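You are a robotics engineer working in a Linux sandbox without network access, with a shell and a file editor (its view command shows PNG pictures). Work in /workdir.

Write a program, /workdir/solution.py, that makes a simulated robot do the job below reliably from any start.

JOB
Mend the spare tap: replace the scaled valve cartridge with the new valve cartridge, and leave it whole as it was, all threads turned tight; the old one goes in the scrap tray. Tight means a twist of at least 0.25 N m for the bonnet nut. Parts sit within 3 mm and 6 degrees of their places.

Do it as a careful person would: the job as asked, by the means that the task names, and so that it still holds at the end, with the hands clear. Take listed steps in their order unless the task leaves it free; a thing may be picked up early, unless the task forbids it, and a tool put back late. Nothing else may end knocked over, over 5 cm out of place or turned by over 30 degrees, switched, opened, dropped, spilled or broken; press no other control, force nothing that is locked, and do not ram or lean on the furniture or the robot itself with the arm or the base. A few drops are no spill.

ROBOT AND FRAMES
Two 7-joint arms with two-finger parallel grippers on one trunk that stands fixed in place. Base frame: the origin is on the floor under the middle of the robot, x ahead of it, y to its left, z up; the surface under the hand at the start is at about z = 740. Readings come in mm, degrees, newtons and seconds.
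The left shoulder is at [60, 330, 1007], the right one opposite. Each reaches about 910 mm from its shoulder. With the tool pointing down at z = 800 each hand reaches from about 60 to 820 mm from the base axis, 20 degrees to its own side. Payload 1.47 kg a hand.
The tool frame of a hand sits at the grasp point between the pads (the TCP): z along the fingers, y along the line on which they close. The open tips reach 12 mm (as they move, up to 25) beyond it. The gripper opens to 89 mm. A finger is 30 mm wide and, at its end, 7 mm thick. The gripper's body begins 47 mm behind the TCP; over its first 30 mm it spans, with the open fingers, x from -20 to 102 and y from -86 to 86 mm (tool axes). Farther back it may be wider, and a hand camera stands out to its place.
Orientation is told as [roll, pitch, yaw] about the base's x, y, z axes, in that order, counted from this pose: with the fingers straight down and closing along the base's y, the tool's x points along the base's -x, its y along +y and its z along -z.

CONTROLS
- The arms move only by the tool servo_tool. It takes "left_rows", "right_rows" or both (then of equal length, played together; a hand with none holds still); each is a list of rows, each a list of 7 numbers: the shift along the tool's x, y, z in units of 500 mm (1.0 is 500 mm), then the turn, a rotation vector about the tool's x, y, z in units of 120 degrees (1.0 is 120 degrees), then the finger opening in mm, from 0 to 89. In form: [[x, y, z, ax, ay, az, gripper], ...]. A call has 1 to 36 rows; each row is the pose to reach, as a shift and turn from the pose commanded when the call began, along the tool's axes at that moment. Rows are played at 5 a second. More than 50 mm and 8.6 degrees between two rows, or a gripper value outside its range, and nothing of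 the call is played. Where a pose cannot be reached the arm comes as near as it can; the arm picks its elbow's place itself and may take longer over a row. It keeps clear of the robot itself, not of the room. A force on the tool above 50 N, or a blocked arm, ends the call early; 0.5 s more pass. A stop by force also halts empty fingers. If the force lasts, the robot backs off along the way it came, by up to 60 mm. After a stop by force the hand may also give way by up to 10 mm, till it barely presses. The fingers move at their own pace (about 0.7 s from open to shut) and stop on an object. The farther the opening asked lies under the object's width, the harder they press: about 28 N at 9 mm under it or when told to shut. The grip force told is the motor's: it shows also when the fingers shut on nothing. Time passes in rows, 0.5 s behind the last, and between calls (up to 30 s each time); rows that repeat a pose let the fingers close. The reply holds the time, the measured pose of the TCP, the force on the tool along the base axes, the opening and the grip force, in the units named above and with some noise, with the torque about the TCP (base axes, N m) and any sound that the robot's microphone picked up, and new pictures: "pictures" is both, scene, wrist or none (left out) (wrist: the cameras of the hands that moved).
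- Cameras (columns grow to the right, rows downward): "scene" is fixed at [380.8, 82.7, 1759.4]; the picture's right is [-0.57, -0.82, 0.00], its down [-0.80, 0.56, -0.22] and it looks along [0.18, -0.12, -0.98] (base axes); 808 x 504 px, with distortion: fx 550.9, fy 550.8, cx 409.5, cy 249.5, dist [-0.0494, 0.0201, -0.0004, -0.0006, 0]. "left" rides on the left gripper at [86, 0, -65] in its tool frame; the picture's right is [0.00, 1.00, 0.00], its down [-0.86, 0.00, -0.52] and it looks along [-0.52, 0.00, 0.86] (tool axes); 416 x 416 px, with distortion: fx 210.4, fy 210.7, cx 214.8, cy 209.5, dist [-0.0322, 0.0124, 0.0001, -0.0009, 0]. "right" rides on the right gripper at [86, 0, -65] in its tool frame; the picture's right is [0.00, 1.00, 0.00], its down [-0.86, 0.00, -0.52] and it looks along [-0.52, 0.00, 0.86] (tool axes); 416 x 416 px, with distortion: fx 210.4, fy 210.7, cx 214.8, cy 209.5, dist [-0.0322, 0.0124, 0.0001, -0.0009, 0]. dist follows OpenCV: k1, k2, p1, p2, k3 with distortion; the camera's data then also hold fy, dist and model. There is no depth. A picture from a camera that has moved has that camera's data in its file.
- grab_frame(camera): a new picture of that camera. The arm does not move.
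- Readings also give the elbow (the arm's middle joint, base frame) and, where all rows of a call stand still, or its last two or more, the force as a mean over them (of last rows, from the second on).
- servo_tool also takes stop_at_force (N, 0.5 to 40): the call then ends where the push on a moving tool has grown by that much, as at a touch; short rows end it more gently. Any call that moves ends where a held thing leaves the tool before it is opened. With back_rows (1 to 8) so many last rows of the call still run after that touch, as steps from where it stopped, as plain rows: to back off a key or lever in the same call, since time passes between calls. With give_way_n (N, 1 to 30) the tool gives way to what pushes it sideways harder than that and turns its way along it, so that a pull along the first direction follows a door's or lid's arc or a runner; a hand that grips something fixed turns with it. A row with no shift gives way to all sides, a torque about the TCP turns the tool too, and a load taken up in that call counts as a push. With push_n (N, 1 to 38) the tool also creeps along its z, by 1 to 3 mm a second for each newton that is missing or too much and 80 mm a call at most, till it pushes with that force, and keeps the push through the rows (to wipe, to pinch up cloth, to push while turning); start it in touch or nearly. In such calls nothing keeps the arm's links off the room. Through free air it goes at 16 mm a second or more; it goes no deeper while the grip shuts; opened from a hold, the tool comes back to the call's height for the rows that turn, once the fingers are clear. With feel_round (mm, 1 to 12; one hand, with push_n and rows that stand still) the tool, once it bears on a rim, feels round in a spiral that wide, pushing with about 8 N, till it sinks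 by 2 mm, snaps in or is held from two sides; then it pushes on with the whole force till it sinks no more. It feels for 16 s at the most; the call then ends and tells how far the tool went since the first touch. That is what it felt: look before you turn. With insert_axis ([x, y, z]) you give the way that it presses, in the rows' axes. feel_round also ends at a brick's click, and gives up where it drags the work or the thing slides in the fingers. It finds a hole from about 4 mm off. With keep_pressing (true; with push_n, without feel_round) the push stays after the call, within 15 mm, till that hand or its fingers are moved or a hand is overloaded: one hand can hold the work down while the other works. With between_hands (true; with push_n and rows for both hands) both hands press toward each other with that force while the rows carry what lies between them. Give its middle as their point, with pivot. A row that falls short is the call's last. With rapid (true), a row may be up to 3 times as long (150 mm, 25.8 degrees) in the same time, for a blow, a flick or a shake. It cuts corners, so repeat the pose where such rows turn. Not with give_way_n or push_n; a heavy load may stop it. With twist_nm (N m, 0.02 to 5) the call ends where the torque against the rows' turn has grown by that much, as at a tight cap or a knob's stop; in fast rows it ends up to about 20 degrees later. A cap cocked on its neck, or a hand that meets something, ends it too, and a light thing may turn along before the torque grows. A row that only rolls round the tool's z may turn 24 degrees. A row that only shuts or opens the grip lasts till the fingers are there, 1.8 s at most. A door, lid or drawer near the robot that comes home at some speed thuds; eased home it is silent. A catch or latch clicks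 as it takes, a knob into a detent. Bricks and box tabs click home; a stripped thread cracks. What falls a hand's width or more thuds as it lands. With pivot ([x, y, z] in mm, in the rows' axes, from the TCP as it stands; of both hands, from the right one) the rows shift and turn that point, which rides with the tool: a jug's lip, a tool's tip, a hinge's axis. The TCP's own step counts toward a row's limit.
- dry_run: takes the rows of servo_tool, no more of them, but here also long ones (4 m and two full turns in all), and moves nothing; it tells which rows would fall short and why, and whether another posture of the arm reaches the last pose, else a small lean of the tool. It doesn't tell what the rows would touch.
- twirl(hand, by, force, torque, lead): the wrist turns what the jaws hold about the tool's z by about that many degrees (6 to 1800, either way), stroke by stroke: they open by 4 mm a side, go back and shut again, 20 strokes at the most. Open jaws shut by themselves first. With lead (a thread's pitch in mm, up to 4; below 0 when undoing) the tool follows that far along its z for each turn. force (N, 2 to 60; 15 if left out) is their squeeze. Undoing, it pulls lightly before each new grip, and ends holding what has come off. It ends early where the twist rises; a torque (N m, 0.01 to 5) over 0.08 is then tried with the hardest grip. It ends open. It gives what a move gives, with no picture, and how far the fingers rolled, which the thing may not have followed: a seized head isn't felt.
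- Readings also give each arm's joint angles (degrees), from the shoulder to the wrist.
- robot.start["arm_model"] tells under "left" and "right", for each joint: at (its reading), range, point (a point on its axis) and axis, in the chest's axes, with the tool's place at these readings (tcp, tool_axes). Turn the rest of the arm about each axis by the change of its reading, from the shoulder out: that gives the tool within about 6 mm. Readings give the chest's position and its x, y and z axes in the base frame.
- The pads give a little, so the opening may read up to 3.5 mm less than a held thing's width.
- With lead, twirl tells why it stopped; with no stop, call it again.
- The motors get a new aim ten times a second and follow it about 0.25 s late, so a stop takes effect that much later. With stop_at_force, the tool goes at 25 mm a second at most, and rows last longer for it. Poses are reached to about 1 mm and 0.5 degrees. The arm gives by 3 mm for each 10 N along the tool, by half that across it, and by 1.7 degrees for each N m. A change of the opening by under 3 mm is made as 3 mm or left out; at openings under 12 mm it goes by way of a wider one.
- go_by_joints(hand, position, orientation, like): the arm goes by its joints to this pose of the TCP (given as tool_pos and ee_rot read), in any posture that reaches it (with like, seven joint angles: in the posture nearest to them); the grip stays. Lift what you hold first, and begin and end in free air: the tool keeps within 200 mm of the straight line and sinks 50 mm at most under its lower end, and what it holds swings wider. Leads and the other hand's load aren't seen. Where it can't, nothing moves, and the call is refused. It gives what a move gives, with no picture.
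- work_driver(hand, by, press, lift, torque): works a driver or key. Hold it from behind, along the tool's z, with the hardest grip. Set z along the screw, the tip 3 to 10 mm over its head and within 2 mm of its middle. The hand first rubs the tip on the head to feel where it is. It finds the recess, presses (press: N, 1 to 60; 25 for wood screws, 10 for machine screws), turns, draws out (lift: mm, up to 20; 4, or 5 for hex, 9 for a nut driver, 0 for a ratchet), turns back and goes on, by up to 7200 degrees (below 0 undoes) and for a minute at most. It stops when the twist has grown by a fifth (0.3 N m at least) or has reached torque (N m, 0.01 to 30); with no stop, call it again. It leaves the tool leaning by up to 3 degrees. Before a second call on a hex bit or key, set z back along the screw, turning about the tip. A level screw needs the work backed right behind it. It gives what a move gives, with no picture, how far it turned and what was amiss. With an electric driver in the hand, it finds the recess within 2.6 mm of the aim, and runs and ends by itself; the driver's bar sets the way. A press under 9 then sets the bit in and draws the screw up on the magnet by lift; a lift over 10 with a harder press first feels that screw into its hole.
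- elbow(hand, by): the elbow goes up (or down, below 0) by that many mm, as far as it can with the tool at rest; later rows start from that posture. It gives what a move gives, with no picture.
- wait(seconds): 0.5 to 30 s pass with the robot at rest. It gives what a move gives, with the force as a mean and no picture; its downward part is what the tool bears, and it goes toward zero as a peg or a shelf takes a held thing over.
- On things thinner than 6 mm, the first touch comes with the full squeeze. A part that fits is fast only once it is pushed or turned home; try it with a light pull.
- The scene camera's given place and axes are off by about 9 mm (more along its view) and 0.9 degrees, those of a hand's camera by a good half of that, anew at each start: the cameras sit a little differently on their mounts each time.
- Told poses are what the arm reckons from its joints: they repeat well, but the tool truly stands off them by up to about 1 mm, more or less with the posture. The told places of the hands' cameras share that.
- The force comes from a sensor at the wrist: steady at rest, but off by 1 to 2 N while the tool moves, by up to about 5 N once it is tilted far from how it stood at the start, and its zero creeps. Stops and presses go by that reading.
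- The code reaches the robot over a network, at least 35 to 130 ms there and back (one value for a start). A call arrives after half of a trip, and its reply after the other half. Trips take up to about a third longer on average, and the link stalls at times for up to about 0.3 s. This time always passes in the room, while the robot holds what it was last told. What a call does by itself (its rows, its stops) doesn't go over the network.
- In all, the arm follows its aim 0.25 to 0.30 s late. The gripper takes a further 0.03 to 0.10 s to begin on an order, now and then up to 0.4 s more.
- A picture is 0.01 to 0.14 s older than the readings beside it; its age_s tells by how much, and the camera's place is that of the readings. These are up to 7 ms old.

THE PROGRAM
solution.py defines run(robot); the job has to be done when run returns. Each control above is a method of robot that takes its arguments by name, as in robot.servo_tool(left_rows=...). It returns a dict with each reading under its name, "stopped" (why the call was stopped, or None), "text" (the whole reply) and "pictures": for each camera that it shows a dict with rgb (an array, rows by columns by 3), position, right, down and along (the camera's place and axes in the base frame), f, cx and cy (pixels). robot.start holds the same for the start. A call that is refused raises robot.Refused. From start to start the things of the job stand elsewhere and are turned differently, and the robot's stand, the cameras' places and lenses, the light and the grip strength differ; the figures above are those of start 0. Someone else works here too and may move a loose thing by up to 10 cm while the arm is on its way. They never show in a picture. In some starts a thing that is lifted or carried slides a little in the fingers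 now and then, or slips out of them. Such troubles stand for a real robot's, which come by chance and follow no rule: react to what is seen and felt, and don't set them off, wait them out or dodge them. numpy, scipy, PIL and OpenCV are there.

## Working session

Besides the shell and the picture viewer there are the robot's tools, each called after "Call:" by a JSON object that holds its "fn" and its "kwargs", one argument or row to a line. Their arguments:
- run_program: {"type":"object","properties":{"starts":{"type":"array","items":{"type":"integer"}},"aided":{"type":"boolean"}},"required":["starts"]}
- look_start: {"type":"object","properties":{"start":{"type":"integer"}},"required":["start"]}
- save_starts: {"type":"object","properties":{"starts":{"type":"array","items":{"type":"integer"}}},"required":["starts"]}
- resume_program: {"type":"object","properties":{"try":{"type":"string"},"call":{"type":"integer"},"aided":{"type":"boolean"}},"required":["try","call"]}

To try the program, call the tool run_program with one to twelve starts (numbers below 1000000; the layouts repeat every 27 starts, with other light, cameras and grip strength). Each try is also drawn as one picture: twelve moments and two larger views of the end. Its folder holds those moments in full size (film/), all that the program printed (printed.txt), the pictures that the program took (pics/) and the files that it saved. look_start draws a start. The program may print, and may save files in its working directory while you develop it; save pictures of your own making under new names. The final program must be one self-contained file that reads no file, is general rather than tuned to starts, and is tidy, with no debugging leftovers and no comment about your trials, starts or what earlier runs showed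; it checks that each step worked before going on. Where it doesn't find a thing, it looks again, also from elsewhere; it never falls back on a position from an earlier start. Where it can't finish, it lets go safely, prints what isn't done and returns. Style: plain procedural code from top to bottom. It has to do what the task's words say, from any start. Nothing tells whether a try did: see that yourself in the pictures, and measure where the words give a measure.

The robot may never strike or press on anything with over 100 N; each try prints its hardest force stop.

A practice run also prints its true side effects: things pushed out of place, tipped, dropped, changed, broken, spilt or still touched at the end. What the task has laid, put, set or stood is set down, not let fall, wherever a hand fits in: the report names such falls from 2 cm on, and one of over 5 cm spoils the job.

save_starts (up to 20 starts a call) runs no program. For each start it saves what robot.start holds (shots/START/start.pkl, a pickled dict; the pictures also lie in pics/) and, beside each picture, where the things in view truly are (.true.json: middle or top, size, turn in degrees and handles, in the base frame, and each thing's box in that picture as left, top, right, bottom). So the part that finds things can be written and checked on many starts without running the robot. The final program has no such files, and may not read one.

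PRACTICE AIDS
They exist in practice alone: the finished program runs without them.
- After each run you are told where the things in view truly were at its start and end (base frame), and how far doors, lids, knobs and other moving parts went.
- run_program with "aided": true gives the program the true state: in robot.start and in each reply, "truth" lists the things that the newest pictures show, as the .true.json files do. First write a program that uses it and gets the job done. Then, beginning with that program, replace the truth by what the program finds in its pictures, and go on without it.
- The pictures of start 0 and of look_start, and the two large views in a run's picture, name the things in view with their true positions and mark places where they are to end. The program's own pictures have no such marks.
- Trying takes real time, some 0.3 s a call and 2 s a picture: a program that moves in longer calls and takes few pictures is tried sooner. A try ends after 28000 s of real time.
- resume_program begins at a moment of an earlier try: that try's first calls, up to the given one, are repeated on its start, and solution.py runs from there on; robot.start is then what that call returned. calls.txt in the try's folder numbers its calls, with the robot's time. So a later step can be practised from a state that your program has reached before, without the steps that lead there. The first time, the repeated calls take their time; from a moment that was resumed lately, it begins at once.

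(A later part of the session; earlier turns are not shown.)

```bash
cd /workdir; cat dev/p3_job.py; cat dev/hooks.py; cat dev/mont.py; ls runs
```

```text
# ---------------------------------------------------------------- picking up and setting down

def stands(name):
    return things[name][1][2, 2] > 0.9


def grip_point(name, yaw, tilt):
    """Where to grip a loose part; a negative tilt is the grip for tipping it up by a quarter turn."""
    part, (middle, frame) = PARTS[name], things[name]
    lying = abs(frame[2, 2]) < 0.5
    rise = 0 if lying else part['hold'] * (1 if tilt == 0 else 0.45)
    fingers = FINGER_TIP * np.cos(np.radians(tilt)) + 15 * abs(np.sin(np.radians(tilt)))
    point = at_height(middle, max(middle[2] + rise, floor_at(middle) + fingers + 1))
    if tilt < 0:
        point -= toward(yaw) * max(0, 29 - (part['length'] / 2 if lying else part['radius']))
    return point


def grip_opening(name):
    return PARTS[name]['opening'] + (0 if stands(name) else 6)


def choose_grip(hand, name, tilt):
    """The yaw at which this hand can best take a loose part with this tilt, if there is one."""
    middle, frame = things[name]
    liked = arm_bearing(hand, middle) + 180 if tilt else tap_yaw()
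    if abs(frame[2, 2]) > 0.5:
        yaws = liked + np.arange(0, 360, 15)
    else:
        yaws = bearing(frame[:, 2]) + np.array([180] if tilt < 0 else [180, 0])
    boxes, balls = hand_boxes(grip_opening(name)), obstacles(skip=name)
    options = []
    for yaw in yaws:
        way = grip_point(name, yaw, tilt) + np.outer([0, 30, 65], UP)
        gap = clearance(way, yaw, tilt, boxes, balls).min()
        if gap > 0 and spare_reach(hand, way, yaw, tilt).min() > 0 and 25 < wrist_turn(hand, middle, yaw) < 335:
            options.append((abs((yaw - liked + 180) % 360 - 180) - 10 * min(gap, 20), yaw))
    return min(options, default=(0, None))[1]


def recheck(hand, name, span):
    """Looks at a loose part once more and notes where it is; it may have been moved."""
    middle, frame = things[name]
    score, middle, frame = fit([look(hand)], name, middle, frame, [span, span, 0], 0 if abs(frame[2, 2]) > 0.5 else 15)
    if score < SEEN[name] * (1.8 if name == 'head' and stands(name) else 0.85):
        missing[name] = things.pop(name)[0]
        raise Setback(f'the {LABELS[name]} is not where it was')
    things[name] = middle, frame


def take_hold(hand, name, middle, frame):
    """Shuts the fingers on a part and tells whether they hold it."""
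    state['tare'] = force(hand)
    set_opening(hand, 0)
    width, tool = readings[hand + '_width'], hand_frame(hand)
    if abs(width - 2 * PARTS[name]['radius']) > 5:
        set_opening(hand, PARTS[name]['opening'])
        return False
    held[hand] = name, tool.T @ (middle - pose(hand)[0]) * [1, 0, 1], tool.T @ frame, width
    return True


def pick(hand, name, yaw, tilt):
    set_opening(hand, grip_opening(name))
    travel(hand, grip_point(name, yaw, tilt) + 65 * UP, yaw, tilt)
    recheck(hand, name, 40 if stands(name) else 12)
    point = grip_point(name, yaw, tilt)
    move(hand, point + 65 * UP, yaw, tilt, within=1.5)
    lower(hand, point[2])
    blocked = height(hand) > point[2] + 5
    if not blocked:
        recheck(hand, name, 6)
        move(hand, at_height(grip_point(name, yaw, tilt), height(hand)), yaw, tilt, within=0.7)
    if blocked or not take_hold(hand, name, *things[name]):
        missing[name] = things.pop(name)[0]
        raise Setback(f'the fingers missed the {LABELS[name]}')
    del things[name]
    nudge(hand, 45 * UP)


def release_point(hand, spots, yaw, tilt):
    """Where the tool is when the part that it holds rests on these spots."""
    name, offset, frame, _ = held[hand]
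    tool = tool_frame(yaw, tilt)
    steep = abs((tool @ frame)[2, 2])
    rise = steep * PARTS[name]['length'] / 2 + np.sqrt(abs(1 - steep ** 2)) * PARTS[name]['radius']
    return spots + rise * UP - tool @ offset


def set_down(hand, spot, yaw, tilt):
    name, offset, frame, _ = held[hand]
    point = release_point(hand, spot, yaw, tilt)
    travel(hand, point + (55 if spot[2] > TABLE else 40) * UP, yaw, tilt)
    lower(hand, point[2] - 10)
    if height(hand) > point[2] + 22:
        state['taken'].append(spot)
        raise Setback(f'something is in the way under the {LABELS[name]}')
    tool = tool_frame(yaw, tilt)
    things[name] = at_height(pose(hand)[0] + tool @ offset, (point + tool @ offset)[2]), tool @ frame
    del held[hand]
    set_opening(hand, grip_opening(name))
    nudge(hand, 65 * UP)
    if 0.2 < abs(things[name][1][2, 2]) < 0.98:
        missing[name] = things.pop(name)[0]
    else:
        recheck(hand, name, 12)


def park(hand, tilt, next_hand):
    """Sets the held part down on a free spot, on the mat if possible, that next_hand reaches too."""
    name = held[hand][0]
    spots, on_mat, on_bare = state['bench']
    upright = (tool_frame(0, tilt) @ held[hand][2])[2, 2] > 0.9
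    usable = (on_bare > 35) & (spare_reach(next_hand, spots + 110 * UP, 0, 0) > 15)
    for spot in state['taken']:
        usable &= np.linalg.norm(spots - spot, axis=1) > 60
    spots, on_mat, on_bare = spots[usable], on_mat[usable], on_bare[usable]
    boxes, balls = hand_boxes(PARTS[name]['opening']), obstacles()
    room = (np.linalg.norm((balls[:, :3] - spots[:, None])[..., :2], axis=2) - balls[:, 3]).min(1)
    plain = (np.linalg.norm((spots - pose(hand)[0])[:, :2], axis=1) / 2 + 4 * np.maximum(60 - on_mat, 0)
             + 4 * np.maximum(80 - on_bare, 0) + 3 * np.maximum((90 if upright else 130) - room, 0))
    if upright and tilt < 50:
        yaws = pose(hand)[1] + np.array([0, 30, -30, 60, -60, 90, -90])
    else:
        yaws = arm_bearing(hand, BENCH) + np.array([90, 270, 115, 245])
    options = []
    for index, yaw in enumerate(yaws):
        points = release_point(hand, spots, yaw, tilt)
        gap = np.minimum(*(clearance(points + z * UP, yaw, tilt, boxes, balls) for z in (0, 65)))
        turn = (yaw - bearing((points - SHOULDERS[hand]).T)) % 360
        good = (gap > 12) & (spare_reach(hand, points + 65 * UP, yaw, tilt) > 10) & (abs(turn - 180) < 145)
        costs = plain + 10 * index + 4 * np.maximum(35 - gap, 0)
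        options += [(cost, tuple(spot), yaw) for cost, spot in zip(costs[good], spots[good])]
    if not options:
        raise Failure(f'there is no free spot for the {LABELS[name]}')
    _, spot, yaw = min(options)
    set_down(hand, np.array(spot), yaw, tilt)


def bring_within_reach(name, next_hand):
    """Moves a loose part to a roomy spot of next_hand's, tipping it toward upright if asked and possible."""
    tilts = (0, 30, 45) if name == 'old' or stands(name) else (-30, 0, 30, 45)
    for tilt, hand in itertools.product(tilts, (next_hand, OTHER[next_hand])):
        yaw = choose_grip(hand, name, tilt)
        if yaw is not None:
            pick(hand, name, yaw, tilt)
            park(hand, 60 if tilt < 0 else tilt, next_hand)
            return
    raise Failure(f'no hand can take the {LABELS[name]} where it lies')


def fetch(hand, name):
    """Takes a loose part upright into this hand."""
    for _ in range(6):
        if name in missing:
            locate(name)
        yaw = choose_grip(hand, name, 0) if stands(name) else None
        if yaw is not None:
            return pick(hand, name, yaw, 0)
        bring_within_reach(name, hand)
    raise Failure(f'the {LABELS[name]} could not be stood up')


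# ---------------------------------------------------------------- work on the tap

def worker():
    """The hand that works on the tap: the right one unless only the left one reaches."""
    reach = {hand: spare_reach(hand, tap_point(), 0, 0) for hand in HOMES}
    return 'right' if reach['right'] > 0 or reach['right'] > reach['left'] else 'left'


def see_tap(hand):
    """Notes where the tap is now; gives the picture and how far its spout has gone."""
    view, before = look(hand), tap_point(80)
    middle, frame = things['plate']
    found = fit([view], 'plate', middle, frame, [35, 35, 0], 10)
    if found[0] < SEEN['plate']:
        found = fit([view], 'plate', middle, frame, [130, 130, 0], 60)
    if found[0] < SEEN['plate']:
        missing['plate'] = middle
        raise Setback('the tap is not where it was')
    things['plate'] = found[1:]
    return view, apart(before, tap_point(80))


def visit_tap(hand):
    """Brings the hand over the tap's axis, from the side away from the spout; gives its picture."""
    for _ in range(3):
        travel(hand, tap_point(*STAND_OFF), tap_yaw())
        if see_tap(hand)[1] < 40:
            break
    if worker() != hand:
        raise Setback(f'the tap is out of the {hand} hand\'s reach')
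    for _ in range(3):
        move(hand, tap_point(), tap_yaw())
        view, moved = see_tap(hand)
        if moved < 8:
            return view
    raise Setback('the tap does not stay in place')


def leave_tap(hand):
    nudge(hand, UP * (HOVER - height(hand)))
    move(hand, tap_point(*STAND_OFF), tap_yaw())


def learn_axis(view):
    """Takes the tap's axis, counted from its plate, from the middle of the head."""
    score, middle, _ = fit([view], 'head', tap_point(z=PARTS['head']['seat']), np.eye(3), [8, 8, 0])
    if score > 2 * SEEN['head']:
        state['axis'] = things['plate'][1].T @ (middle - things['plate'][0]) * [1, 1, 0]


def stroke_ends(hand):
    """The least and greatest yaw at which the hand is clear of the spout and of the wrist's stops."""
    arm, turn = arm_bearing(hand, tap_point()), wrist_turn(hand, tap_point(), tap_yaw())
    return arm + max(turn - 52, 25), arm + min(turn + 52, 335)


def stroke(hand, start, end, pace, **options):
    """Lets go of the nut, goes to the yaw start, grips it again and turns it to end, following the thread."""
    (point, yaw, _), frame = pose(hand), hand_frame(hand)
    back = np.linspace(0, start - yaw, 7)
    rows = [(point, turned(UP, angle) @ frame, 52) for angle in (*back, back[-1])]
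    play(hand, rows + [(*rows[-1][:2], 0)])
    (point, yaw, _), frame = pose(hand), hand_frame(hand)
    angles = np.linspace(0, end - yaw, 2 + int(abs(end - yaw) / pace))
    reply = play(hand, [(point + UP * angle * PITCH / 360, turned(UP, angle) @ frame, 0) for angle in angles[1:]], **options)
    return abs(pose(hand)[1] - yaw), reply['stopped']


def unscrew(hand):
    """Turns the nut until a light pull lifts it."""
    low, high = stroke_ends(hand)
    for count in range(int(2200 / (high - low))):
        stroke(hand, low, high, 20 if count else 7)
        yield_sideways(hand)
        before = height(hand)
        nudge(hand, 4 * UP)
        if height(hand) > before + 2.5 and force(hand)[2] - state['tare'][2] > -3.5:
            return
        nudge(hand, -4 * UP)
    raise Setback('the bonnet nut does not come off')


def pull(hand):
    """Pulls straight up, a little harder at each step, until the part comes free."""
    start = height(hand)
    for _ in range(24):
        yield_sideways(hand, 2)
        load = state['tare'][2] - force(hand)[2]
        if height(hand) > start + 6 and load < 4:
            return
        if load > 40 or height(hand) > start + 18:
            break
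    nudge(hand, UP * (start - height(hand) - load / 2), stop_at_force=40)
    raise Setback('the part does not come off the tap')


def extract(name):
    """Takes a part off the tap and holds it above; gives the hand."""
    hand, part = worker(), PARTS[name]
    set_opening(hand, part['opening'])
    view = visit_tap(hand)
    if name == 'head':
        learn_axis(view)
    move(hand, tap_point(), tap_yaw(), within=0.7)
    lower(hand, part['seat'] + part['hold'])
    if not take_hold(hand, name, tap_point(z=part['seat']), np.eye(3)):
        mounted.remove(name)
        missing[name] = tap_point()
        raise Setback(f'the {LABELS[name]} is not on the tap')
    load = held.pop(hand)
    if name == 'nut':
        unscrew(hand)
    pull(hand)
    held[hand] = (name, part['hold'] * UP, *load[2:])
    mounted.remove(name)
    nudge(hand, UP * (HOVER - height(hand)))
    return hand


def check_hold(hand, view):
    """Measures how far the held part has slid in the fingers."""
    name, offset, frame, width = held[hand]
    point, tool = pose(hand)[0], hand_frame(hand)
    score, middle, _ = fit([view], name, point + tool @ offset, tool @ frame, [0, 0, 16], axes=tool)
    if score < SEEN[name] or abs(tool[:, 2] @ (middle - point) - PARTS[name]['hold']) > 8:
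        raise Setback(f'the {LABELS[name]} has shifted in the fingers')
    held[hand] = name, tool.T @ (middle - point), frame, width


def lower_onto_tap(hand):
    """Lowers the held part into its place, feeling for the way where it meets a rim."""
    name, offset = held[hand][:2]
    part = PARTS[name]
    seated = tap_point(z=part['seat']) - tool_frame(tap_yaw()) @ offset
    move(hand, at_height(seated, HOVER), tap_yaw(), within=0.6)
    state['tare'] = force(hand)
    for _ in range(3):
        lower(hand, seated[2] - 3)
        if height(hand) < seated[2] + part['engaged']:
            break
        nudge(hand, np.zeros(3), push_n=9, feel_round=4)
    if height(hand) > seated[2] + part['engaged'] + 3:
        raise Setback(f'the {LABELS[name]} does not go into its place')
    del held[hand]
    mounted.add(name)


def press_home(hand, name):
    """Presses a part down with the shut fingertips and checks that it is at its seat."""
    part = PARTS[name]
    home = part['seat'] + part['length'] / 2 + FINGER_TIP
    set_opening(hand, part['opening'])
    move(hand, tap_point(z=home + part['engaged'] + 7), tap_yaw(), within=1)
    set_opening(hand, 0)
    state['tare'] = force(hand)
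    lower(hand, home - 4)
    snapped = False
    for _ in range(20):
        snapped = 'snap' in yield_sideways(hand, -2.5)['text'] or snapped
        push = force(hand)[2] - state['tare'][2]
        if push > 36 or push > 12 and (snapped or name == 'new') and height(hand) < home + 2:
            break
    if abs(height(hand) - home) > 2.5:
        raise Setback(f'the {LABELS[name]} does not go home')
    nudge(hand, UP * push / 2)


def screw_tight(hand):
    """Runs the nut down its thread and tightens it by the measured twist."""
    low, high = stroke_ends(hand)
    set_opening(hand, 52)
    nudge(hand, UP * (PARTS['nut']['seat'] + PARTS['nut']['hold'] + 3 * PITCH - height(hand)))
    zero, total = readings[hand + '_moment'][2], 0.0
    while total < 1900:
        near = total + high - low > 950
        angle, stopped = stroke(hand, high, low, 4 if near else 12, twist_nm=0.15 if near else 0.25)
        total += max(angle, 10)
        for _ in range(12 if stopped else 0):
            twist = readings[hand + '_moment'][2] - zero
            if twist > TIGHT and total < 800:
                raise Setback('the bonnet nut binds on its thread')
            if twist > TIGHT:
                return
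            if pose(hand)[1] < low - 6:
                break
            nudge(hand, np.zeros(3), -2)
        yield_sideways(hand)
    raise Setback('the bonnet nut does not get tight')


# ---------------------------------------------------------------- the job

def scrap_pose(hand, tilts):
    """A spot in the tray with the yaw and tilt at which this hand reaches it, if it does."""
    middle = at_height(things['tray'][0], TABLE + 4)
    arm = arm_bearing(hand, middle)
    boxes, balls = hand_boxes(PARTS['old']['opening']), obstacles(skip='old')
    for tilt, nearer, turn in itertools.product(tilts, (0, 20), (180, 210, 150, 240, 120, 270, 90)):
        spot = middle - nearer * toward(arm)
        way = spot + np.outer([35, 110], UP)
        if spare_reach(hand, way, arm + turn, tilt).min() > 5 and clearance(way, arm + turn, tilt, boxes, balls).min() > 3:
            return spot, arm + turn, tilt
    return None


def put_in_tray(hand, tilts):
    for _ in range(3):
        place = scrap_pose(hand, tilts)
        if place is None:
            break
        travel(hand, place[0] + 110 * UP, *place[1:])
        view, before = look(hand), things['tray'][0]
        found = fit([view], 'tray', *things['tray'], [40, 40, 0], 10)
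        if found[0] < 0.8 * SEEN['tray']:
            found = search(view, 'tray', TRAY_TOP, 90, before, 160)
        if found[0] < 0.8 * SEEN['tray']:
            break
        things['tray'] = found[1:]
        if apart(before, found[1]) < 35 and scrap_pose(hand, tilts):
            return set_down(hand, *scrap_pose(hand, tilts))
    missing['tray'] = things['tray'][0]
    raise Setback('the scrap tray is not where it was')


def take_off(name):
    """Takes a part off the tap and sets it aside; the old cartridge goes straight to the tray if in reach."""
    if name not in mounted:
        return locate(name) if name in missing else None
    hand = extract(name)
    leave_tap(hand)
    if name == 'old' and scrap_pose(hand, (0,)):
        put_in_tray(hand, (0,))
    else:
        park(hand, 0, 'left' if name == 'old' else hand)


def scrap(name):
    for _ in range(5):
        if name in missing:
            locate(name)
        if within('tray', TRAY_HALF - 8, things[name][0]):
            return
        hand = min(HOMES, key=lambda each: apart(SHOULDERS[each], things['tray'][0]))
        place = scrap_pose(hand, (0, 30, 45, 55))
        if place is None:
            raise Failure('no hand reaches the scrap tray')
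        tilt = place[2] if stands(name) else 0
        yaw = choose_grip(hand, name, tilt)
        if yaw is None:
            bring_within_reach(name, hand)
        else:
            pick(hand, name, yaw, tilt)
            put_in_tray(hand, (place[2], 45, 55))
    raise Failure('the old cartridge does not stay in the scrap tray')


def put_on(name):
    hand = worker()
    if name in mounted:
        extract(name)
        leave_tap(hand)
    else:
        fetch(hand, name)
    check_hold(hand, visit_tap(hand))
    lower_onto_tap(hand)
    if name == 'nut':
        screw_tight(hand)
    else:
        press_home(hand, name)
    set_opening(hand, PARTS[name]['opening'] if name == 'nut' else 0)
    leave_tap(hand)


def let_go():
    """Sets down what the working hand holds and lifts it clear."""
    hand = state['busy']
    if hand is None:
        return
    if hand not in held and readings[hand + '_grasp_force'] > 5:
        set_opening(hand, min(89, readings[hand + '_width'] + 20))
    if 'plate' in things and apart(pose(hand)[0], tap_point()) < 20 and height(hand) < HOVER + 10:
        leave_tap(hand)
    elif height(hand) < TABLE + 100:
        nudge(hand, UP * (TABLE + 110 - height(hand)))
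    if hand in held:
        axis = held[hand][2][:, 2]
        park(hand, min((0, 30, 45, 60), key=lambda tilt: abs(np.sin(2 * np.arccos((tool_frame(0, tilt) @ axis)[2].clip(-1, 1))))), hand)


def persist(step, name):
    """Does a step, and again after each setback."""
    for attempt in range(8):
        try:
            if attempt:
                let_go()
            if 'plate' in missing:
                find_tap([])
            if 'tray' in missing:
                find_on_bench('tray', TRAY_TOP, 90, [])
            return step(name)
        except (Setback, state['robot'].Refused) as setback:
            print(f'Setback: {setback}.')
    raise Failure('it went wrong too often')


def survey(_):
    """Brings both hands to their places, calibrates their cameras and finds the things of the job."""
    for hand in HOMES:
        if height(hand) < TABLE + 340:
            nudge(hand, UP * (TABLE + 350 - height(hand)))
    for hand in sorted(HOMES, key=lambda each: -abs(pose(each)[0][1])):
        take_home_posture(hand)
    views = [look('scene')] + [calibrate(hand) for hand in HOMES]
    state['first view'] = views[0]
    map_bench(views)
    find_tap(views)
    find_on_bench('tray', TRAY_TOP, 90, views)
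    find_on_bench('new', TABLE + 32, 0, views)
    state['spares'] = things['new'][0]


def run(robot):
    for record in (readings, state, things, held, mounted, missing):
        record.clear()
    readings.update(robot.start)
    mounted.update(('head', 'nut', 'old'))
    state.update(robot=robot, busy=None, axis=-PLATE_MIDDLE, taken=[], tare=np.zeros(3),
                 opening={hand: min(89, readings[hand + '_width']) for hand in HOMES},
                 lens={hand: CAMERA_PLACE for hand in HOMES})
    todo = [('find the tap, the scrap tray and the new cartridge', survey, None),
            ('pull the tap head off', take_off, 'head'),
            ('unscrew the bonnet nut', take_off, 'nut'),
            ('pull the old cartridge out', take_off, 'old'),
            ('put the old cartridge in the scrap tray', scrap, 'old'),
            ('put the new cartridge in', put_on, 'new'),
            ('screw the bonnet nut on tight', put_on, 'nut'),
            ('press the tap head on', put_on, 'head')]
    try:
        while todo:
            persist(*todo[0][1:])
            print(f'Done: {todo.pop(0)[0]}.')
    except Failure as failure:
        print(f'Stopped: {failure}. Not done: ' + '; '.join(step[0] for step in todo) + '.')
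    for _ in range(3):
        try:
            let_go()
            for hand in HOMES:
                rest(hand)
            return
        except (Setback, Failure, robot.Refused) as trouble:
            print(f'While withdrawing: {trouble}.')


# ================= development hooks
import pickle as _pk, time as _time, sys as _sys
np.set_printoptions(suppress=True, precision=1, linewidth=200)
_N = {'call': 0, 'pic': 0, 'truth': {}}
_NAMES = {'head': 'tap head', 'nut': 'bonnet nut', 'old': 'scaled valve cartridge', 'new': 'new valve cartridge', 'plate': 'spare tap', 'tray': 'scrap tray'}
_SKIP = ("left_", "right_", "left joints allow", "right joints allow", 'clock', 'chest')
def _stack():
    f, o = _sys._getframe(2), []
    while f:
        n = f.f_code.co_name
        if f.f_globals is globals() and n[0] not in '_<' and n not in ('run', 'persist', 'play', 'call', 'look'): o.append(n)
        f = f.f_back
    return '/'.join(o[:3][::-1])
_call0 = call
def _call(control, **a):
    r = _call0(control, **a); _N['call'] += 1
    if control == 'grab_frame':
        _N['truth'] = {t['name']: t for t in r.get('truth') or []}
        return r
    h = a.get('hand') or ('left' if 'left_rows' in a else 'right')
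    x = ' | '.join(l for l in r['text'].split('\n') if not l.startswith(_SKIP))[:260]
    j = ' J' + ' '.join('%d' % v for v in r[h + '_joint angles']) if control != 'servo_tool' or 'travel' in _stack() else ''
    print('#%d t%.0f %s %s' % (_N['call'], r['clock'], h[0], _stack()), *r[h + '_tool_pos'], '|', *r[h + '_ee_rot'], '|F', *r[h + '_contact_force'], '|M', *r[h + '_moment'], '|w', r[h + '_width'], r[h + '_grasp_force'], j, x)
    return r
call = _call
_look0 = look
def _look(camera):
    v = _look0(camera); _N['pic'] += 1; v['n'] = _N['pic']; v['truth'] = _N['truth']
    tag = _stack().replace('/', '-')
    keep = {k: v[k] for k in v if k not in ('logs', 'slopes', 'tint', 'likeness', 'truth')}
    _pk.dump({'pic': keep, 'truth': _N['truth'], 'r': {k: x for k, x in readings.items() if k not in ('pictures', 'truth')}, 'things': dict(things), 'held': dict(held), 'axis': state['axis'], 'camera': camera, 'mounted': set(mounted)}, open('%03d_%s_%s.pkl' % (v['n'], camera, tag), 'wb'))
    return v
look = _look
_fit0 = fit
def _fit(views, name, *a, **k):
    s, m, F = _fit0(views, name, *a, **k); T = views[-1]['truth']; o = ''
    if 'search' in _stack(): return s, m, F
    t = T.get(_NAMES.get(name))
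    if t and name == 'plate':
        A = at_height(t['centre'], 0) + turned(UP, t['yaw']) @ [-30.3, -6.3, 0]
        o = 'axis err %s yaw err %.1f' % ((m + F @ state['axis'] - A)[:2], bearing(F[:, 0]) - t['yaw'])
    elif t: o = 'err %s truth tilt %s yaw %s' % (m - t['centre'], t['tilt'], t['yaw'])
    print('   FIT pic%d %s %s %.2f' % (views[-1]['n'], _stack(), name, s), m, 'up %.1f head %.0f' % (F[2, 2], bearing(F[:, 2] if name in PARTS else F[:, 0])), o)
    return s, m, F
fit = _fit
import sys,cv2,numpy as np,pickle
# usage: mont.py out scale cols file[:x0,y0,x1,y1] ...
out,sc,cols=sys.argv[1],float(sys.argv[2]),int(sys.argv[3])
ims=[]
for a in sys.argv[4:]:
    f,*c=a.split(':')
    im=pickle.load(open(f,'rb'))['pic']['rgb'][...,::-1] if f.endswith('.pkl') else cv2.imread(f)
    if c:
        x0,y0,x1,y1=map(int,c[0].split(',')); im=im[y0:y1,x0:x1]
    im=cv2.resize(np.ascontiguousarray(im),None,fx=sc,fy=sc,interpolation=cv2.INTER_CUBIC if sc>1 else cv2.INTER_AREA)
    cv2.putText(im,'/'.join(f.split('/')[-3:]).replace('pics/','').replace('runs/','')[-34:],(3,14),0,0.45,(0,255,255),1)
    ims.append(im)
H=max(i.shape[0] for i in ims);W=max(i.shape[1] for i in ims)
ims=[cv2.copyMakeBorder(i,0,H-i.shape[0],0,W-i.shape[1],0) for i in ims]
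while len(ims)%cols: ims.append(np.zeros_like(ims[0]))
cv2.imwrite(out,np.vstack([np.hstack(ims[i:i+cols]) for i in range(0,len(ims),cols)]))
003_start0
004_start0
005_start0
006_start0
007_start0
008_start0
009_start0
010_start0
011_start0
012_start0
013_start0
014_start0
015_start1
015_start2
015_start3
016_start1
016_start2
```

Call:
{"fn": "run_program", "kwargs": {
  "starts": [0,2,11],
  "aided": true
}}

```text
start 0: the program ran to its end; ended at 452 s after 300 calls; force stops 0; side effects: none; picture: runs/017_start0/film.png
truly, at the start (base frame, mm): spare tap middle [472.0, -13.0, 845.0], turned -128.0 degrees; new valve cartridge middle [593.0, -256.0, 772.0], turned 80.0 degrees; tap head middle [486.0, 15.0, 827.0], turned -128.0 degrees; scrap top [670.0, 215.0, 744.0], turned -70.0 degrees; spares tray middle [617.0, -291.0, 746.0], turned -100.0 degrees
truly, at the end (base frame, mm): spare tap middle [472.0, -12.0, 845.0], turned -128.0 degrees; tap head middle [486.0, 15.0, 827.0], turned -128.0 degrees; scaled valve cartridge middle [667.0, 215.0, 772.0], turned 170.0 degrees; scrap top [670.0, 215.0, 744.0], turned -70.0 degrees; red tea towel middle [636.0, 426.0, 762.0], its own corners [[676.0, 408.0, 741.0], [731.0, 338.0, 784.0], [576.0, 401.0, 741.0], [636.0, 543.0, 741.0]], 21% lying open; spares tray middle [617.0, -291.0, 746.0], turned -100.0 degrees; scrap tray middle [670.0, 215.0, 755.0], turned -70.0 degrees
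ss_home/lower/nudge 486.4 14.2 881.5 | 0.0 0.0 -128.5 |F -0.1 0.2 1.2 |M 0.04 -0.02 0.01 |w 0.0 22.3  stopped in row 2 (right hand): the force on the tool changed by as much as was asked; the commanded pose now lies on the row's line, as far along as the tool got
#285 t432 r press_home/lower/nudge 486.5 14.2 881.5 | 0.0 0.0 -128.6 |F -0.1 -0.1 0.8 |M 0.06 -0.04 0.01 |w 0.0 22.0  stopped in row 2 (right hand): the force on the tool changed by as much as was asked; the commanded pose now lies on the row's line, as far along as the tool got
#286 t433 r press_home/yield_sideways/nudge 486.8 14.4 881.5 | 0.0 0.1 -128.6 |F -0.5 -0.7 3.7 |M 0.01 0.03 0.01 |w 0.0 21.9  
#287 t434 r press_home/yield_sideways/nudge 486.9 14.6 881.4 | 0.1 0.1 -128.5 |F -1.7 -1.2 8.4 |M -0.03 0.07 0.01 |w 0.0 22.1  
#288 t435 r press_home/yield_sideways/nudge 487.4 14.7 881.3 | 0.1 0.1 -128.5 |F -2.8 -1.9 11.7 |M -0.12 0.1 0.01 |w 0.0 22.1  
#289 t436 r press_home/yield_sideways/nudge 487.4 14.7 881.3 | 0.1 0.2 -128.5 |F -3.6 -2.2 15.9 |M -0.17 0.14 0.01 |w 0.0 22.1  
#290 t437 r press_home/yield_sideways/nudge 487.1 14.7 881.2 | 0.2 0.4 -128.6 |F -2.9 -2.2 18.1 |M -0.21 0.14 0.01 |w 0.0 22.0  
#291 t438 r press_home/yield_sideways/nudge 487.1 14.4 881.1 | 0.3 0.5 -128.6 |F -3.0 -3.0 22.1 |M -0.19 0.22 0.01 |w 0.0 22.7  
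#292 t439 r press_home/yield_sideways/nudge 486.4 14.3 880.4 | 0.3 0.5 -128.6 |F -3.1 -1.9 23.7 |M -0.28 0.27 -0.01 |w 0.0 21.9  heard: snap
#293 t440 r put_on/press_home/nudge 486.1 14.0 880.5 | 0.2 0.6 -128.6 |F 2.8 2.3 6.1 |M 0.05 -0.04 0.0 |w 0.0 22.8  
#294 t441 r put_on/leave_tap/nudge 483.3 10.9 895.2 | 0.0 0.0 -128.5 |F -0.1 0.1 0.3 |M -0.03 -0.02 0.0 |w 0.0 20.6  
#295 t442 r put_on/leave_tap/move 422.4 117.3 899.6 | 0.1 -0.1 -128.6 |F 0.0 -0.5 0.0 |M 0.08 0.0 0.01 |w 0.0 21.3  
Done: press the tap head on.
#296 t443 r let_go/set_opening 422.2 117.5 899.7 | 0.0 -0.1 -128.6 |F -0.2 -0.4 -0.4 |M 0.05 -0.03 0.01 |w 20.2 0.1  
#297 t446 r rest/travel/move 555.8 -166.6 1090.2 | 0.0 0.0 -128.5 |F -0.1 0.1 0.3 |M -0.01 -0.02 0.01 |w 20.2 0.0  J8 9 10 85 -1 85 -32 
#298 t450 r rest/travel/move 551.0 -413.0 1090.2 | -0.1 -0.3 82.3 |F -0.5 0.2 0.6 |M -0.02 -0.07 0.0 |w 20.2 0.0  J-3 4 -7 92 0 83 87 
#299 t452 r rest/travel/move 550.2 -450.0 1089.9 | 0.0 0.0 60.0 |F -0.3 0.0 -0.1 |M -0.01 -0.04 0.0 |w 20.2 0.0  J-4 5 -9 90 0 84 105 
#300 t452 r rest/take_home_posture 550.1 -449.7 1089.7 | 0.0 0.1 60.1 |F 0.1 -0.1 -0.2 |M 0.01 0.01 0.0 |w 20.2 0.1  J-4 5 -9 90 0 84 105

start 2: the program ran to its end; ended at 492 s after 312 calls; force stops 0; side effects: none; picture: runs/017_start2/film.png
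truly, at the start (base frame, mm): spare tap middle [703.0, -281.0, 845.0], turned -133.0 degrees; new valve cartridge middle [649.0, -518.0, 772.0], turned 88.0 degrees; tap head middle [719.0, -254.0, 827.0], turned -133.0 degrees; scrap top [747.0, -22.0, 744.0], turned -91.0 degrees; scrap tray middle [747.0, -22.0, 755.0], turned -91.0 degrees; red tea towel middle [686.0, 176.0, 762.0], its own corners [[726.0, 158.0, 741.0], [781.0, 89.0, 784.0], [626.0, 151.0, 741.0], [687.0, 293.0, 741.0]], 21% lying open; spares tray middle [678.0, -549.0, 746.0], turned -92.0 degrees
truly, at the end (base frame, mm): spare tap middle [703.0, -281.0, 845.0], turned -133.0 degrees; new valve cartridge middle [719.0, -255.0, 820.0], turned 88.0 degrees; tap head middle [719.0, -254.0, 827.0], turned -130.0 degrees; scaled valve cartridge middle [745.0, -26.0, 772.0], turned -45.0 degrees; scrap top [747.0, -22.0, 744.0], turned -91.0 degrees; spares tray middle [678.0, -549.0, 746.0], turned -92.0 degrees; red tea towel middle [686.0, 176.0, 762.0], its own corners [[726.0, 158.0, 741.0], [781.0, 89.0, 784.0], [626.0, 151.0, 741.0], [687.0, 293.0, 741.0]], 21% lying open
ning 719.4 -252.1 899.8 | -0.1 0.0 -132.8 |F 0.2 0.3 0.1 |M -0.06 0.03 0.01 |w 0.0 21.3  
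#297 t470 r press_home/lower/nudge 719.8 -251.8 881.0 | 0.0 -0.1 -132.8 |F -0.2 0.8 1.1 |M -0.11 -0.03 0.02 |w 0.0 21.8  stopped in row 2 (right hand): the force on the tool changed by as much as was asked; the commanded pose now lies on the row's line, as far along as the tool got
#298 t471 r press_home/lower/nudge 720.0 -251.9 881.0 | -0.1 0.0 -132.9 |F -0.3 0.6 0.8 |M -0.07 -0.06 0.02 |w 0.0 22.3  stopped in row 2 (right hand): the force on the tool changed by as much as was asked; the commanded pose now lies on the row's line, as far along as the tool got
#299 t472 r press_home/yield_sideways/nudge 720.3 -252.0 881.0 | 0.0 0.0 -132.8 |F -1.0 0.5 4.5 |M -0.07 0.02 0.01 |w 0.0 21.8  
#300 t473 r press_home/yield_sideways/nudge 720.3 -251.8 880.9 | 0.1 0.0 -132.9 |F -1.1 0.0 7.0 |M -0.11 0.05 0.01 |w 0.0 21.9  
#301 t474 r press_home/yield_sideways/nudge 720.1 -251.9 880.9 | 0.2 0.2 -132.8 |F -0.2 0.6 9.5 |M -0.1 0.05 0.01 |w 0.0 21.8  
#302 t475 r press_home/yield_sideways/nudge 720.2 -252.1 880.8 | 0.3 0.2 -132.8 |F -1.4 0.8 13.6 |M -0.12 0.07 0.01 |w 0.0 22.0  
#303 t476 r press_home/yield_sideways/nudge 720.2 -252.1 880.8 | 0.3 0.2 -132.8 |F -2.2 0.8 16.1 |M -0.12 0.14 0.01 |w 0.0 21.7  
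#304 t477 r press_home/yield_sideways/nudge 720.3 -252.2 880.6 | 0.5 0.3 -132.9 |F -2.6 0.0 19.8 |M -0.11 0.16 0.0 |w 0.0 22.3  
#305 t478 r press_home/yield_sideways/nudge 719.6 -251.9 879.9 | 0.5 0.2 -132.9 |F -3.5 1.3 21.7 |M -0.16 0.24 -0.03 |w 0.0 22.2  heard: snap
#306 t480 r put_on/press_home/nudge 719.4 -251.8 880.0 | 0.4 0.2 -132.8 |F 4.5 0.5 7.3 |M -0.12 -0.01 0.04 |w 0.0 22.2  
#307 t480 r put_on/leave_tap/nudge 717.5 -251.9 894.4 | 0.0 0.0 -132.8 |F -0.3 0.3 0.4 |M -0.05 -0.05 0.01 |w 0.0 20.4  
#308 t482 r put_on/leave_tap/move 662.6 -143.6 899.8 | 0.0 0.0 -132.8 |F -0.1 0.4 0.0 |M -0.07 -0.03 0.01 |w 0.0 20.8  
Done: press the tap head on.
#309 t483 r let_go/set_opening 662.6 -143.9 899.7 | 0.0 0.0 -132.9 |F -0.1 0.5 0.1 |M -0.09 -0.02 0.01 |w 20.0 0.0  
#310 t488 r rest/travel/move 564.4 -409.8 1065.7 | -0.2 0.2 81.4 |F 0.3 0.7 0.5 |M -0.09 0.03 0.01 |w 20.0 0.0  J-123 -46 80 90 45 96 58 
#311 t489 r rest/travel/move 550.3 -450.7 1089.9 | 0.0 0.0 60.3 |F -0.1 0.3 0.1 |M -0.05 -0.03 0.01 |w 20.0 0.1  J-129 -47 77 86 47 101 73 
#312 t492 r rest/take_home_posture 550.1 -450.3 1090.4 | 0.2 0.0 60.1 |F -0.1 0.2 0.1 |M -0.03 -0.03 0.01 |w 20.0 0.0  J-15 5 1 89 0 84 106

start 11: the program ran to its end; ended at 733 s after 465 calls; force stops 0; side effects: none; picture: runs/017_start11/film.png
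truly, at the start (base frame, mm): spare tap middle [679.0, 31.0, 845.0], turned -109.0 degrees; new valve cartridge middle [727.0, -220.0, 772.0], turned 105.0 degrees; tap head middle [683.0, 61.0, 827.0], turned -109.0 degrees; scrap top [819.0, 284.0, 744.0], turned -88.0 degrees
truly, at the end (base frame, mm): spare tap middle [679.0, 31.0, 845.0], turned -109.0 degrees; new valve cartridge middle [683.0, 62.0, 820.0], turned 104.0 degrees; bonnet nut middle [683.0, 61.0, 822.0], turned -83.0 degrees; tap head middle [540.0, 140.0, 769.0], turned -97.0 degrees; scaled valve cartridge middle [814.0, 279.0, 772.0], turned -63.0 degrees; scrap top [819.0, 284.0, 744.0], turned -88.0 degrees; red tea towel middle [786.0, 476.0, 762.0], its own corners [[826.0, 458.0, 741.0], [881.0, 389.0, 784.0], [726.0, 451.0, 741.0], [786.0, 593.0, 741.0]], 21% lying open
ck/recheck head 1.46 [540.7 140.2 769.4] up 1.0 head -102 err [-0.3  0.2  0.4] truth tilt 0 yaw -98.0
#451 t713 l fetch/pick/move 541.4 140.9 779.9 | 0.0 -0.1 -109.0 |F -0.3 0.7 0.2 |M -0.09 -0.02 0.02 |w 72.0 0.1  
#452 t714 l fetch/pick/move 540.8 140.1 778.9 | 0.1 0.4 -109.1 |F -0.2 0.5 0.6 |M -0.07 0.0 0.01 |w 72.0 0.0  
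#453 t715 l fetch/pick/move 540.7 140.0 780.0 | 0.0 -0.1 -109.0 |F -0.3 0.6 0.3 |M -0.09 -0.03 0.01 |w 72.0 0.1  
#454 t717 l pick/take_hold/set_opening 540.2 140.4 780.0 | 0.0 -0.1 -109.0 |F 0.0 0.4 0.4 |M -0.07 0.0 0.02 |w 49.6 27.8  
#455 t718 l fetch/pick/nudge 539.9 140.0 825.0 | -0.1 -0.1 -109.0 |F 0.1 0.4 0.0 |M -0.06 0.03 0.01 |w 49.6 28.0  
#456 t719 l visit_tap/travel/move 582.6 130.5 899.7 | 0.1 -0.1 -109.5 |F 0.1 0.3 -0.5 |M -0.04 0.03 0.02 |w 49.6 27.9  J7 21 15 101 -6 58 95 
   FIT pic67 put_on/visit_tap/see_tap plate 0.96 [678.7  32.  752. ] up 1.0 head -108 axis err [ 1.6 -0.7] yaw err 1.0
   FIT pic67 put_on/visit_tap/see_tap plate 0.96 [678.7  32.  752. ] up 1.0 head -108 axis err [ 1.6 -0.7] yaw err 1.0
Setback: the tap is not where it was.
Stopped: it went wrong too often. Not done: press the tap head on.
#458 t723 l set_down/travel/move 540.0 139.2 820.9 | 0.3 -0.1 -109.5 |F -0.5 0.3 0.2 |M -0.03 -0.05 0.01 |w 49.6 27.5  J7 20 14 117 -7 43 97 
#459 t726 l set_down/lower/nudge 539.6 139.8 779.7 | 0.1 -0.1 -109.5 |F -0.6 0.5 1.3 |M -0.08 0.05 0.02 |w 49.6 27.2  stopped in row 2 (left hand): the force on the tool changed by as much as was asked; the commanded pose now lies on the row's line, as far along as the tool got
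#460 t727 l set_down/lower/nudge 539.9 139.9 779.7 | 0.1 -0.1 -109.5 |F 0.0 0.2 0.3 |M -0.05 0.05 0.02 |w 49.6 27.7  stopped in row 1 (left hand): the force on the tool changed by as much as was asked; the commanded pose now lies on the row's line, as far along as the tool got
#461 t728 l park/set_down/set_opening 539.9 139.9 779.6 | 0.1 -0.1 -109.5 |F -0.1 0.5 0.3 |M -0.07 0.0 0.02 |w 72.0 0.1  
#462 t729 l park/set_down/nudge 539.7 139.4 845.3 | 0.2 -0.1 -109.5 |F 0.0 0.2 0.2 |M -0.03 0.02 0.02 |w 72.0 0.0  
   FIT pic68 park/set_down/recheck head 1.33 [539.2 140.1 769.4] up 1.0 head -103 err [-0.8  0.1  0.4] truth tilt 0 yaw -97.0
#464 t732 l rest/travel/move 549.4 449.2 1090.5 | 0.1 0.2 -59.7 |F 0.2 0.9 0.0 |M -0.13 0.04 0.0 |w 72.0 0.0  J-10 5 -3 90 0 84 106 
#465 t733 l rest/take_home_posture 549.2 449.6 1090.6 | 0.2 0.3 -59.7 |F 0.0 0.6 0.3 |M -0.08 0.01 0.01 |w 72.0 0.0  J-10 5 -3 90 0 84 106
```

```bash
cd /workdir; sleep 5; ls runs/017_start11 | head -80; grep -n "Setback\|Done\|Stopped" runs/017_start*/printed.txt; grep FIT runs/017_start0/printed.txt
```

```text
001_scene_survey.pkl
002_left_survey-calibrate.pkl
003_right_survey-calibrate.pkl
004_left_extract-visit_tap-see_tap.pkl
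005_left_extract-visit_tap-see_tap.pkl
006_left_park-set_down-recheck.pkl
007_left_extract-visit_tap-see_tap.pkl
008_left_extract-visit_tap-see_tap.pkl
009_left_park-set_down-recheck.pkl
010_left_extract-visit_tap-see_tap.pkl
011_left_extract-visit_tap-see_tap.pkl
012_left_extract-visit_tap-see_tap.pkl
013_left_extract-visit_tap-see_tap.pkl
014_left_park-set_down-recheck.pkl
015_left_scrap-pick-recheck.pkl
016_left_scrap-pick-recheck.pkl
017_left_scrap-put_in_tray.pkl
018_left_put_in_tray-set_down-recheck.pkl
019_right_bring_within_reach-pick-recheck.pkl
020_right_bring_within_reach-pick-recheck.pkl
021_right_park-set_down-recheck.pkl
022_left_fetch-pick-recheck.pkl
023_left_fetch-pick-recheck.pkl
024_left_put_on-visit_tap-see_tap.pkl
025_left_put_on-visit_tap-see_tap.pkl
026_left_fetch-pick-recheck.pkl
027_left_fetch-pick-recheck.pkl
028_left_put_on-visit_tap-see_tap.pkl
029_left_put_on-visit_tap-see_tap.pkl
030_left_fetch-pick-recheck.pkl
031_left_fetch-pick-recheck.pkl
032_left_put_on-visit_tap-see_tap.pkl
033_left_park-set_down-recheck.pkl
034_scene_find_tap-find_on_bench-overviews.pkl
035_left_fetch-pick-recheck.pkl
036_left_fetch-pick-recheck.pkl
037_left_put_on-visit_tap-see_tap.pkl
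038_left_park-set_down-recheck.pkl
039_scene_find_tap-find_on_bench-overviews.pkl
040_left_fetch-pick-recheck.pkl
041_left_fetch-pick-recheck.pkl
042_left_put_on-visit_tap-see_tap.pkl
043_left_park-set_down-recheck.pkl
044_scene_find_tap-find_on_bench-overviews.pkl
045_left_fetch-pick-recheck.pkl
046_left_fetch-pick-recheck.pkl
047_left_put_on-visit_tap-see_tap.pkl
048_left_park-set_down-recheck.pkl
049_scene_find_tap-find_on_bench-overviews.pkl
050_left_fetch-pick-recheck.pkl
051_left_fetch-pick-recheck.pkl
052_left_put_on-visit_tap-see_tap.pkl
053_left_park-set_down-recheck.pkl
054_scene_find_tap-find_on_bench-overviews.pkl
055_left_fetch-pick-recheck.pkl
056_left_fetch-pick-recheck.pkl
057_left_put_on-visit_tap-see_tap.pkl
058_left_park-set_down-recheck.pkl
059_scene_find_tap-find_on_bench-overviews.pkl
060_left_fetch-pick-recheck.pkl
061_left_fetch-pick-recheck.pkl
062_left_put_on-visit_tap-see_tap.pkl
063_left_park-set_down-recheck.pkl
064_scene_find_tap-find_on_bench-overviews.pkl
065_left_fetch-pick-recheck.pkl
066_left_fetch-pick-recheck.pkl
067_left_put_on-visit_tap-see_tap.pkl
068_left_park-set_down-recheck.pkl
calls.txt
film
film.png
pics
printed.txt
solution.py
runs/017_start0/printed.txt:8:Done: find the tap, the scrap tray and the new cartridge.
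runs/017_start0/printed.txt:35:Done: pull the tap head off.
runs/017_start0/printed.txt:111:Done: unscrew the bonnet nut.
runs/017_start0/printed.txt:140:Done: pull the old cartridge out.
runs/017_start0/printed.txt:165:Done: put the old cartridge in the scrap tray.
runs/017_start0/printed.txt:200:Done: put the new cartridge in.
runs/017_start0/printed.txt:275:Done: screw the bonnet nut on tight.
runs/017_start0/printed.txt:308:Done: press the tap head on.
runs/017_start11/printed.txt:7:Done: find the tap, the scrap tray and the new cartridge.
runs/017_start11/printed.txt:35:Done: pull the tap head off.
runs/017_start11/printed.txt:114:Done: unscrew the bonnet nut.
runs/017_start11/printed.txt:134:Setback: the part does not come off the tap.
runs/017_start11/printed.txt:159:Done: pull the old cartridge out.
runs/017_start11/printed.txt:181:Done: put the old cartridge in the scrap tray.
runs/017_start11/printed.txt:242:Done: put the new cartridge in.
runs/017_start11/printed.txt:308:Done: screw the bonnet nut on tight.
runs/017_start11/printed.txt:325:Setback: the tap is not where it was.
runs/017_start11/printed.txt:345:Setback: the tap is not where it was.
runs/017_start11/printed.txt:365:Setback: the tap is not where it was.
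runs/017_start11/printed.txt:389:Setback: the tap is not where it was.
runs/017_start11/printed.txt:412:Setback: the tap is not where it was.
runs/017_start11/printed.txt:433:Setback: the tap is not where it was.
runs/017_start11/printed.txt:456:Setback: the tap is not where it was.
runs/017_start11/printed.txt:478:Setback: the tap is not where it was.
runs/017_start11/printed.txt:479:Stopped: it went wrong too often. Not done: press the tap head on.
runs/017_start2/printed.txt:9:Done: find the tap, the scrap tray and the new cartridge.
runs/017_start2/printed.txt:38:Done: pull the tap head off.
runs/017_start2/printed.txt:115:Done: unscrew the bonnet nut.
runs/017_start2/printed.txt:147:Done: pull the old cartridge out.
runs/017_start2/printed.txt:166:Done: put the old cartridge in the scrap tray.
runs/017_start2/printed.txt:198:Done: put the new cartridge in.
runs/017_start2/printed.txt:203:Setback: the bonnet nut is not where it was.
runs/017_start2/printed.txt:283:Done: screw the bonnet nut on tight.
runs/017_start2/printed.txt:322:Done: press the tap head on.
   FIT pic2 survey/calibrate pads 0.86 [ 554.7  453.9 1094.4] up -1.0 head 120 
   FIT pic3 survey/calibrate pads 0.85 [ 551.  -455.1 1090.3] up -1.0 head -120 
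   FIT pic1 survey/find_tap head 1.74 [494.6  12.  827. ] up 1.0 head 0 err [ 8.6 -3.   0. ] truth tilt 0 yaw -128.0
   FIT pic1 survey/find_tap head 0.47 [471. -30. 827.] up 1.0 head 0 err [-15. -45.   0.] truth tilt 0 yaw -128.0
   FIT pic4 extract/visit_tap/see_tap plate 1.24 [471.3 -11.8 752. ] up 1.0 head -128 axis err [0.2 0.2] yaw err -0.1
   FIT pic5 extract/visit_tap/see_tap plate 1.29 [469.9 -11.2 752. ] up 1.0 head -128 axis err [-1.1  0.6] yaw err -0.4
   FIT pic5 take_off/extract/learn_axis head 1.40 [486.7  14.6 827. ] up 1.0 head 0 err [ 0.7 -0.4  0. ] truth tilt 0 yaw -128.0
   FIT pic6 park/set_down/recheck head 1.38 [379.2 140.8 769.1] up 1.0 head 123 err [0.2 0.8 0.1] truth tilt 0 yaw -128.0
   FIT pic7 extract/visit_tap/see_tap plate 1.20 [471.6 -11.4 752. ] up 1.0 head -128 axis err [ 2.5 -1.3] yaw err 0.1
   FIT pic8 extract/visit_tap/see_tap plate 1.48 [470.1 -11.3 752. ] up 1.0 head -129 axis err [ 1.4 -1.3] yaw err -0.7
   FIT pic9 park/set_down/recheck nut 1.54 [320.4  39.5 754.5] up 1.0 head -159 err [ 0.4 -0.5  0.5] truth tilt 0 yaw -54.0
   FIT pic10 extract/visit_tap/see_tap plate 1.15 [471.6 -11.9 752. ] up 1.0 head -128 axis err [ 2.6 -1.8] yaw err -0.1
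   FIT pic11 extract/visit_tap/see_tap plate 1.40 [470.  -11.2 752. ] up 1.0 head -129 axis err [ 1.2 -1.2] yaw err -0.5
   FIT pic12 park/set_down/recheck old 1.54 [540.7 141.2 768. ] up 1.0 head 96 err [0.7 0.2 0. ] truth tilt 0 yaw -128.0
   FIT pic13 scrap/pick/recheck old 1.59 [539.2 140.5 768. ] up 1.0 head 96 err [-0.8 -0.5  0. ] truth tilt 0 yaw -128.0
   FIT pic14 scrap/pick/recheck old 1.54 [540.  141.6 768. ] up 1.0 head 96 err [-0.   0.6  0. ] truth tilt 0 yaw -128.0
   FIT pic15 scrap/put_in_tray tray 1.10 [667.4 215.1 770. ] up 1.0 head -69 err [-2.6  0.1 15. ] truth tilt 0 yaw -70.0
   FIT pic16 put_in_tray/set_down/recheck old 1.36 [667.  215.4 772. ] up 1.0 head 106 err [0.  0.4 0. ] truth tilt 0 yaw 170.0
   FIT pic17 fetch/pick/recheck new 1.41 [ 593.5 -256.3  772. ] up 1.0 head 0 err [ 0.5 -0.3  0. ] truth tilt 0 yaw 80.0
   FIT pic18 fetch/pick/recheck new 1.33 [ 593.5 -256.3  772. ] up 1.0 head 0 err [ 0.5 -0.3  0. ] truth tilt 0 yaw 80.0
   FIT pic19 put_on/visit_tap/see_tap plate 1.41 [471.7 -11.4 752. ] up 1.0 head -128 axis err [ 2.5 -1.2] yaw err 0.3
   FIT pic20 put_on/visit_tap/see_tap plate 1.31 [469.9 -11.9 752. ] up 1.0 head -128 axis err [ 0.9 -1.8] yaw err 0.0
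   FIT pic20 put_on/check_hold new 1.33 [487.1  15.3 878.5] up 1.0 head 52 err [ 1.1  0.3 -0.5] truth tilt 0 yaw 80.0
   FIT pic21 fetch/pick/recheck nut 1.56 [319.9  40.1 754.5] up 1.0 head -159 err [-0.1  0.1  0.5] truth tilt 0 yaw -54.0
   FIT pic22 fetch/pick/recheck nut 1.53 [321.4  40.2 754.5] up 1.0 head -159 err [1.4 0.2 0.5] truth tilt 0 yaw -54.0
   FIT pic23 put_on/visit_tap/see_tap plate 1.21 [471.6 -11.3 752. ] up 1.0 head -128 axis err [ 2.6 -1.1] yaw err 0.0
   FIT pic24 put_on/visit_tap/see_tap plate 1.18 [470.5 -11.5 752. ] up 1.0 head -128 axis err [ 1.6 -1.4] yaw err -0.2
   FIT pic24 put_on/check_hold nut 1.73 [489.2  16.1 888.6] up 1.0 head 169 err [ 2.2  1.1 -0.4] truth tilt 1 yaw -23.0
   FIT pic25 fetch/pick/recheck head 1.39 [379.1 141.1 769.1] up 1.0 head 123 err [0.1 1.1 0.1] truth tilt 0 yaw -128.0
   FIT pic26 fetch/pick/recheck head 1.42 [379.7 140.7 769.1] up 1.0 head 123 err [0.7 0.7 0.1] truth tilt 0 yaw -128.0
   FIT pic27 put_on/visit_tap/see_tap plate 1.02 [471.6 -12.1 752. ] up 1.0 head -128 axis err [ 2.5 -1.9] yaw err 0.1
   FIT pic28 put_on/visit_tap/see_tap plate 1.08 [470.  -11.6 752. ] up 1.0 head -128 axis err [ 1.2 -1.6] yaw err -0.5
   FIT pic28 put_on/check_hold head 1.25 [487.4  13.8 890.1] up 1.0 head 123 err [ 1.4 -0.2  0.1] truth tilt 0 yaw -127.0
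```

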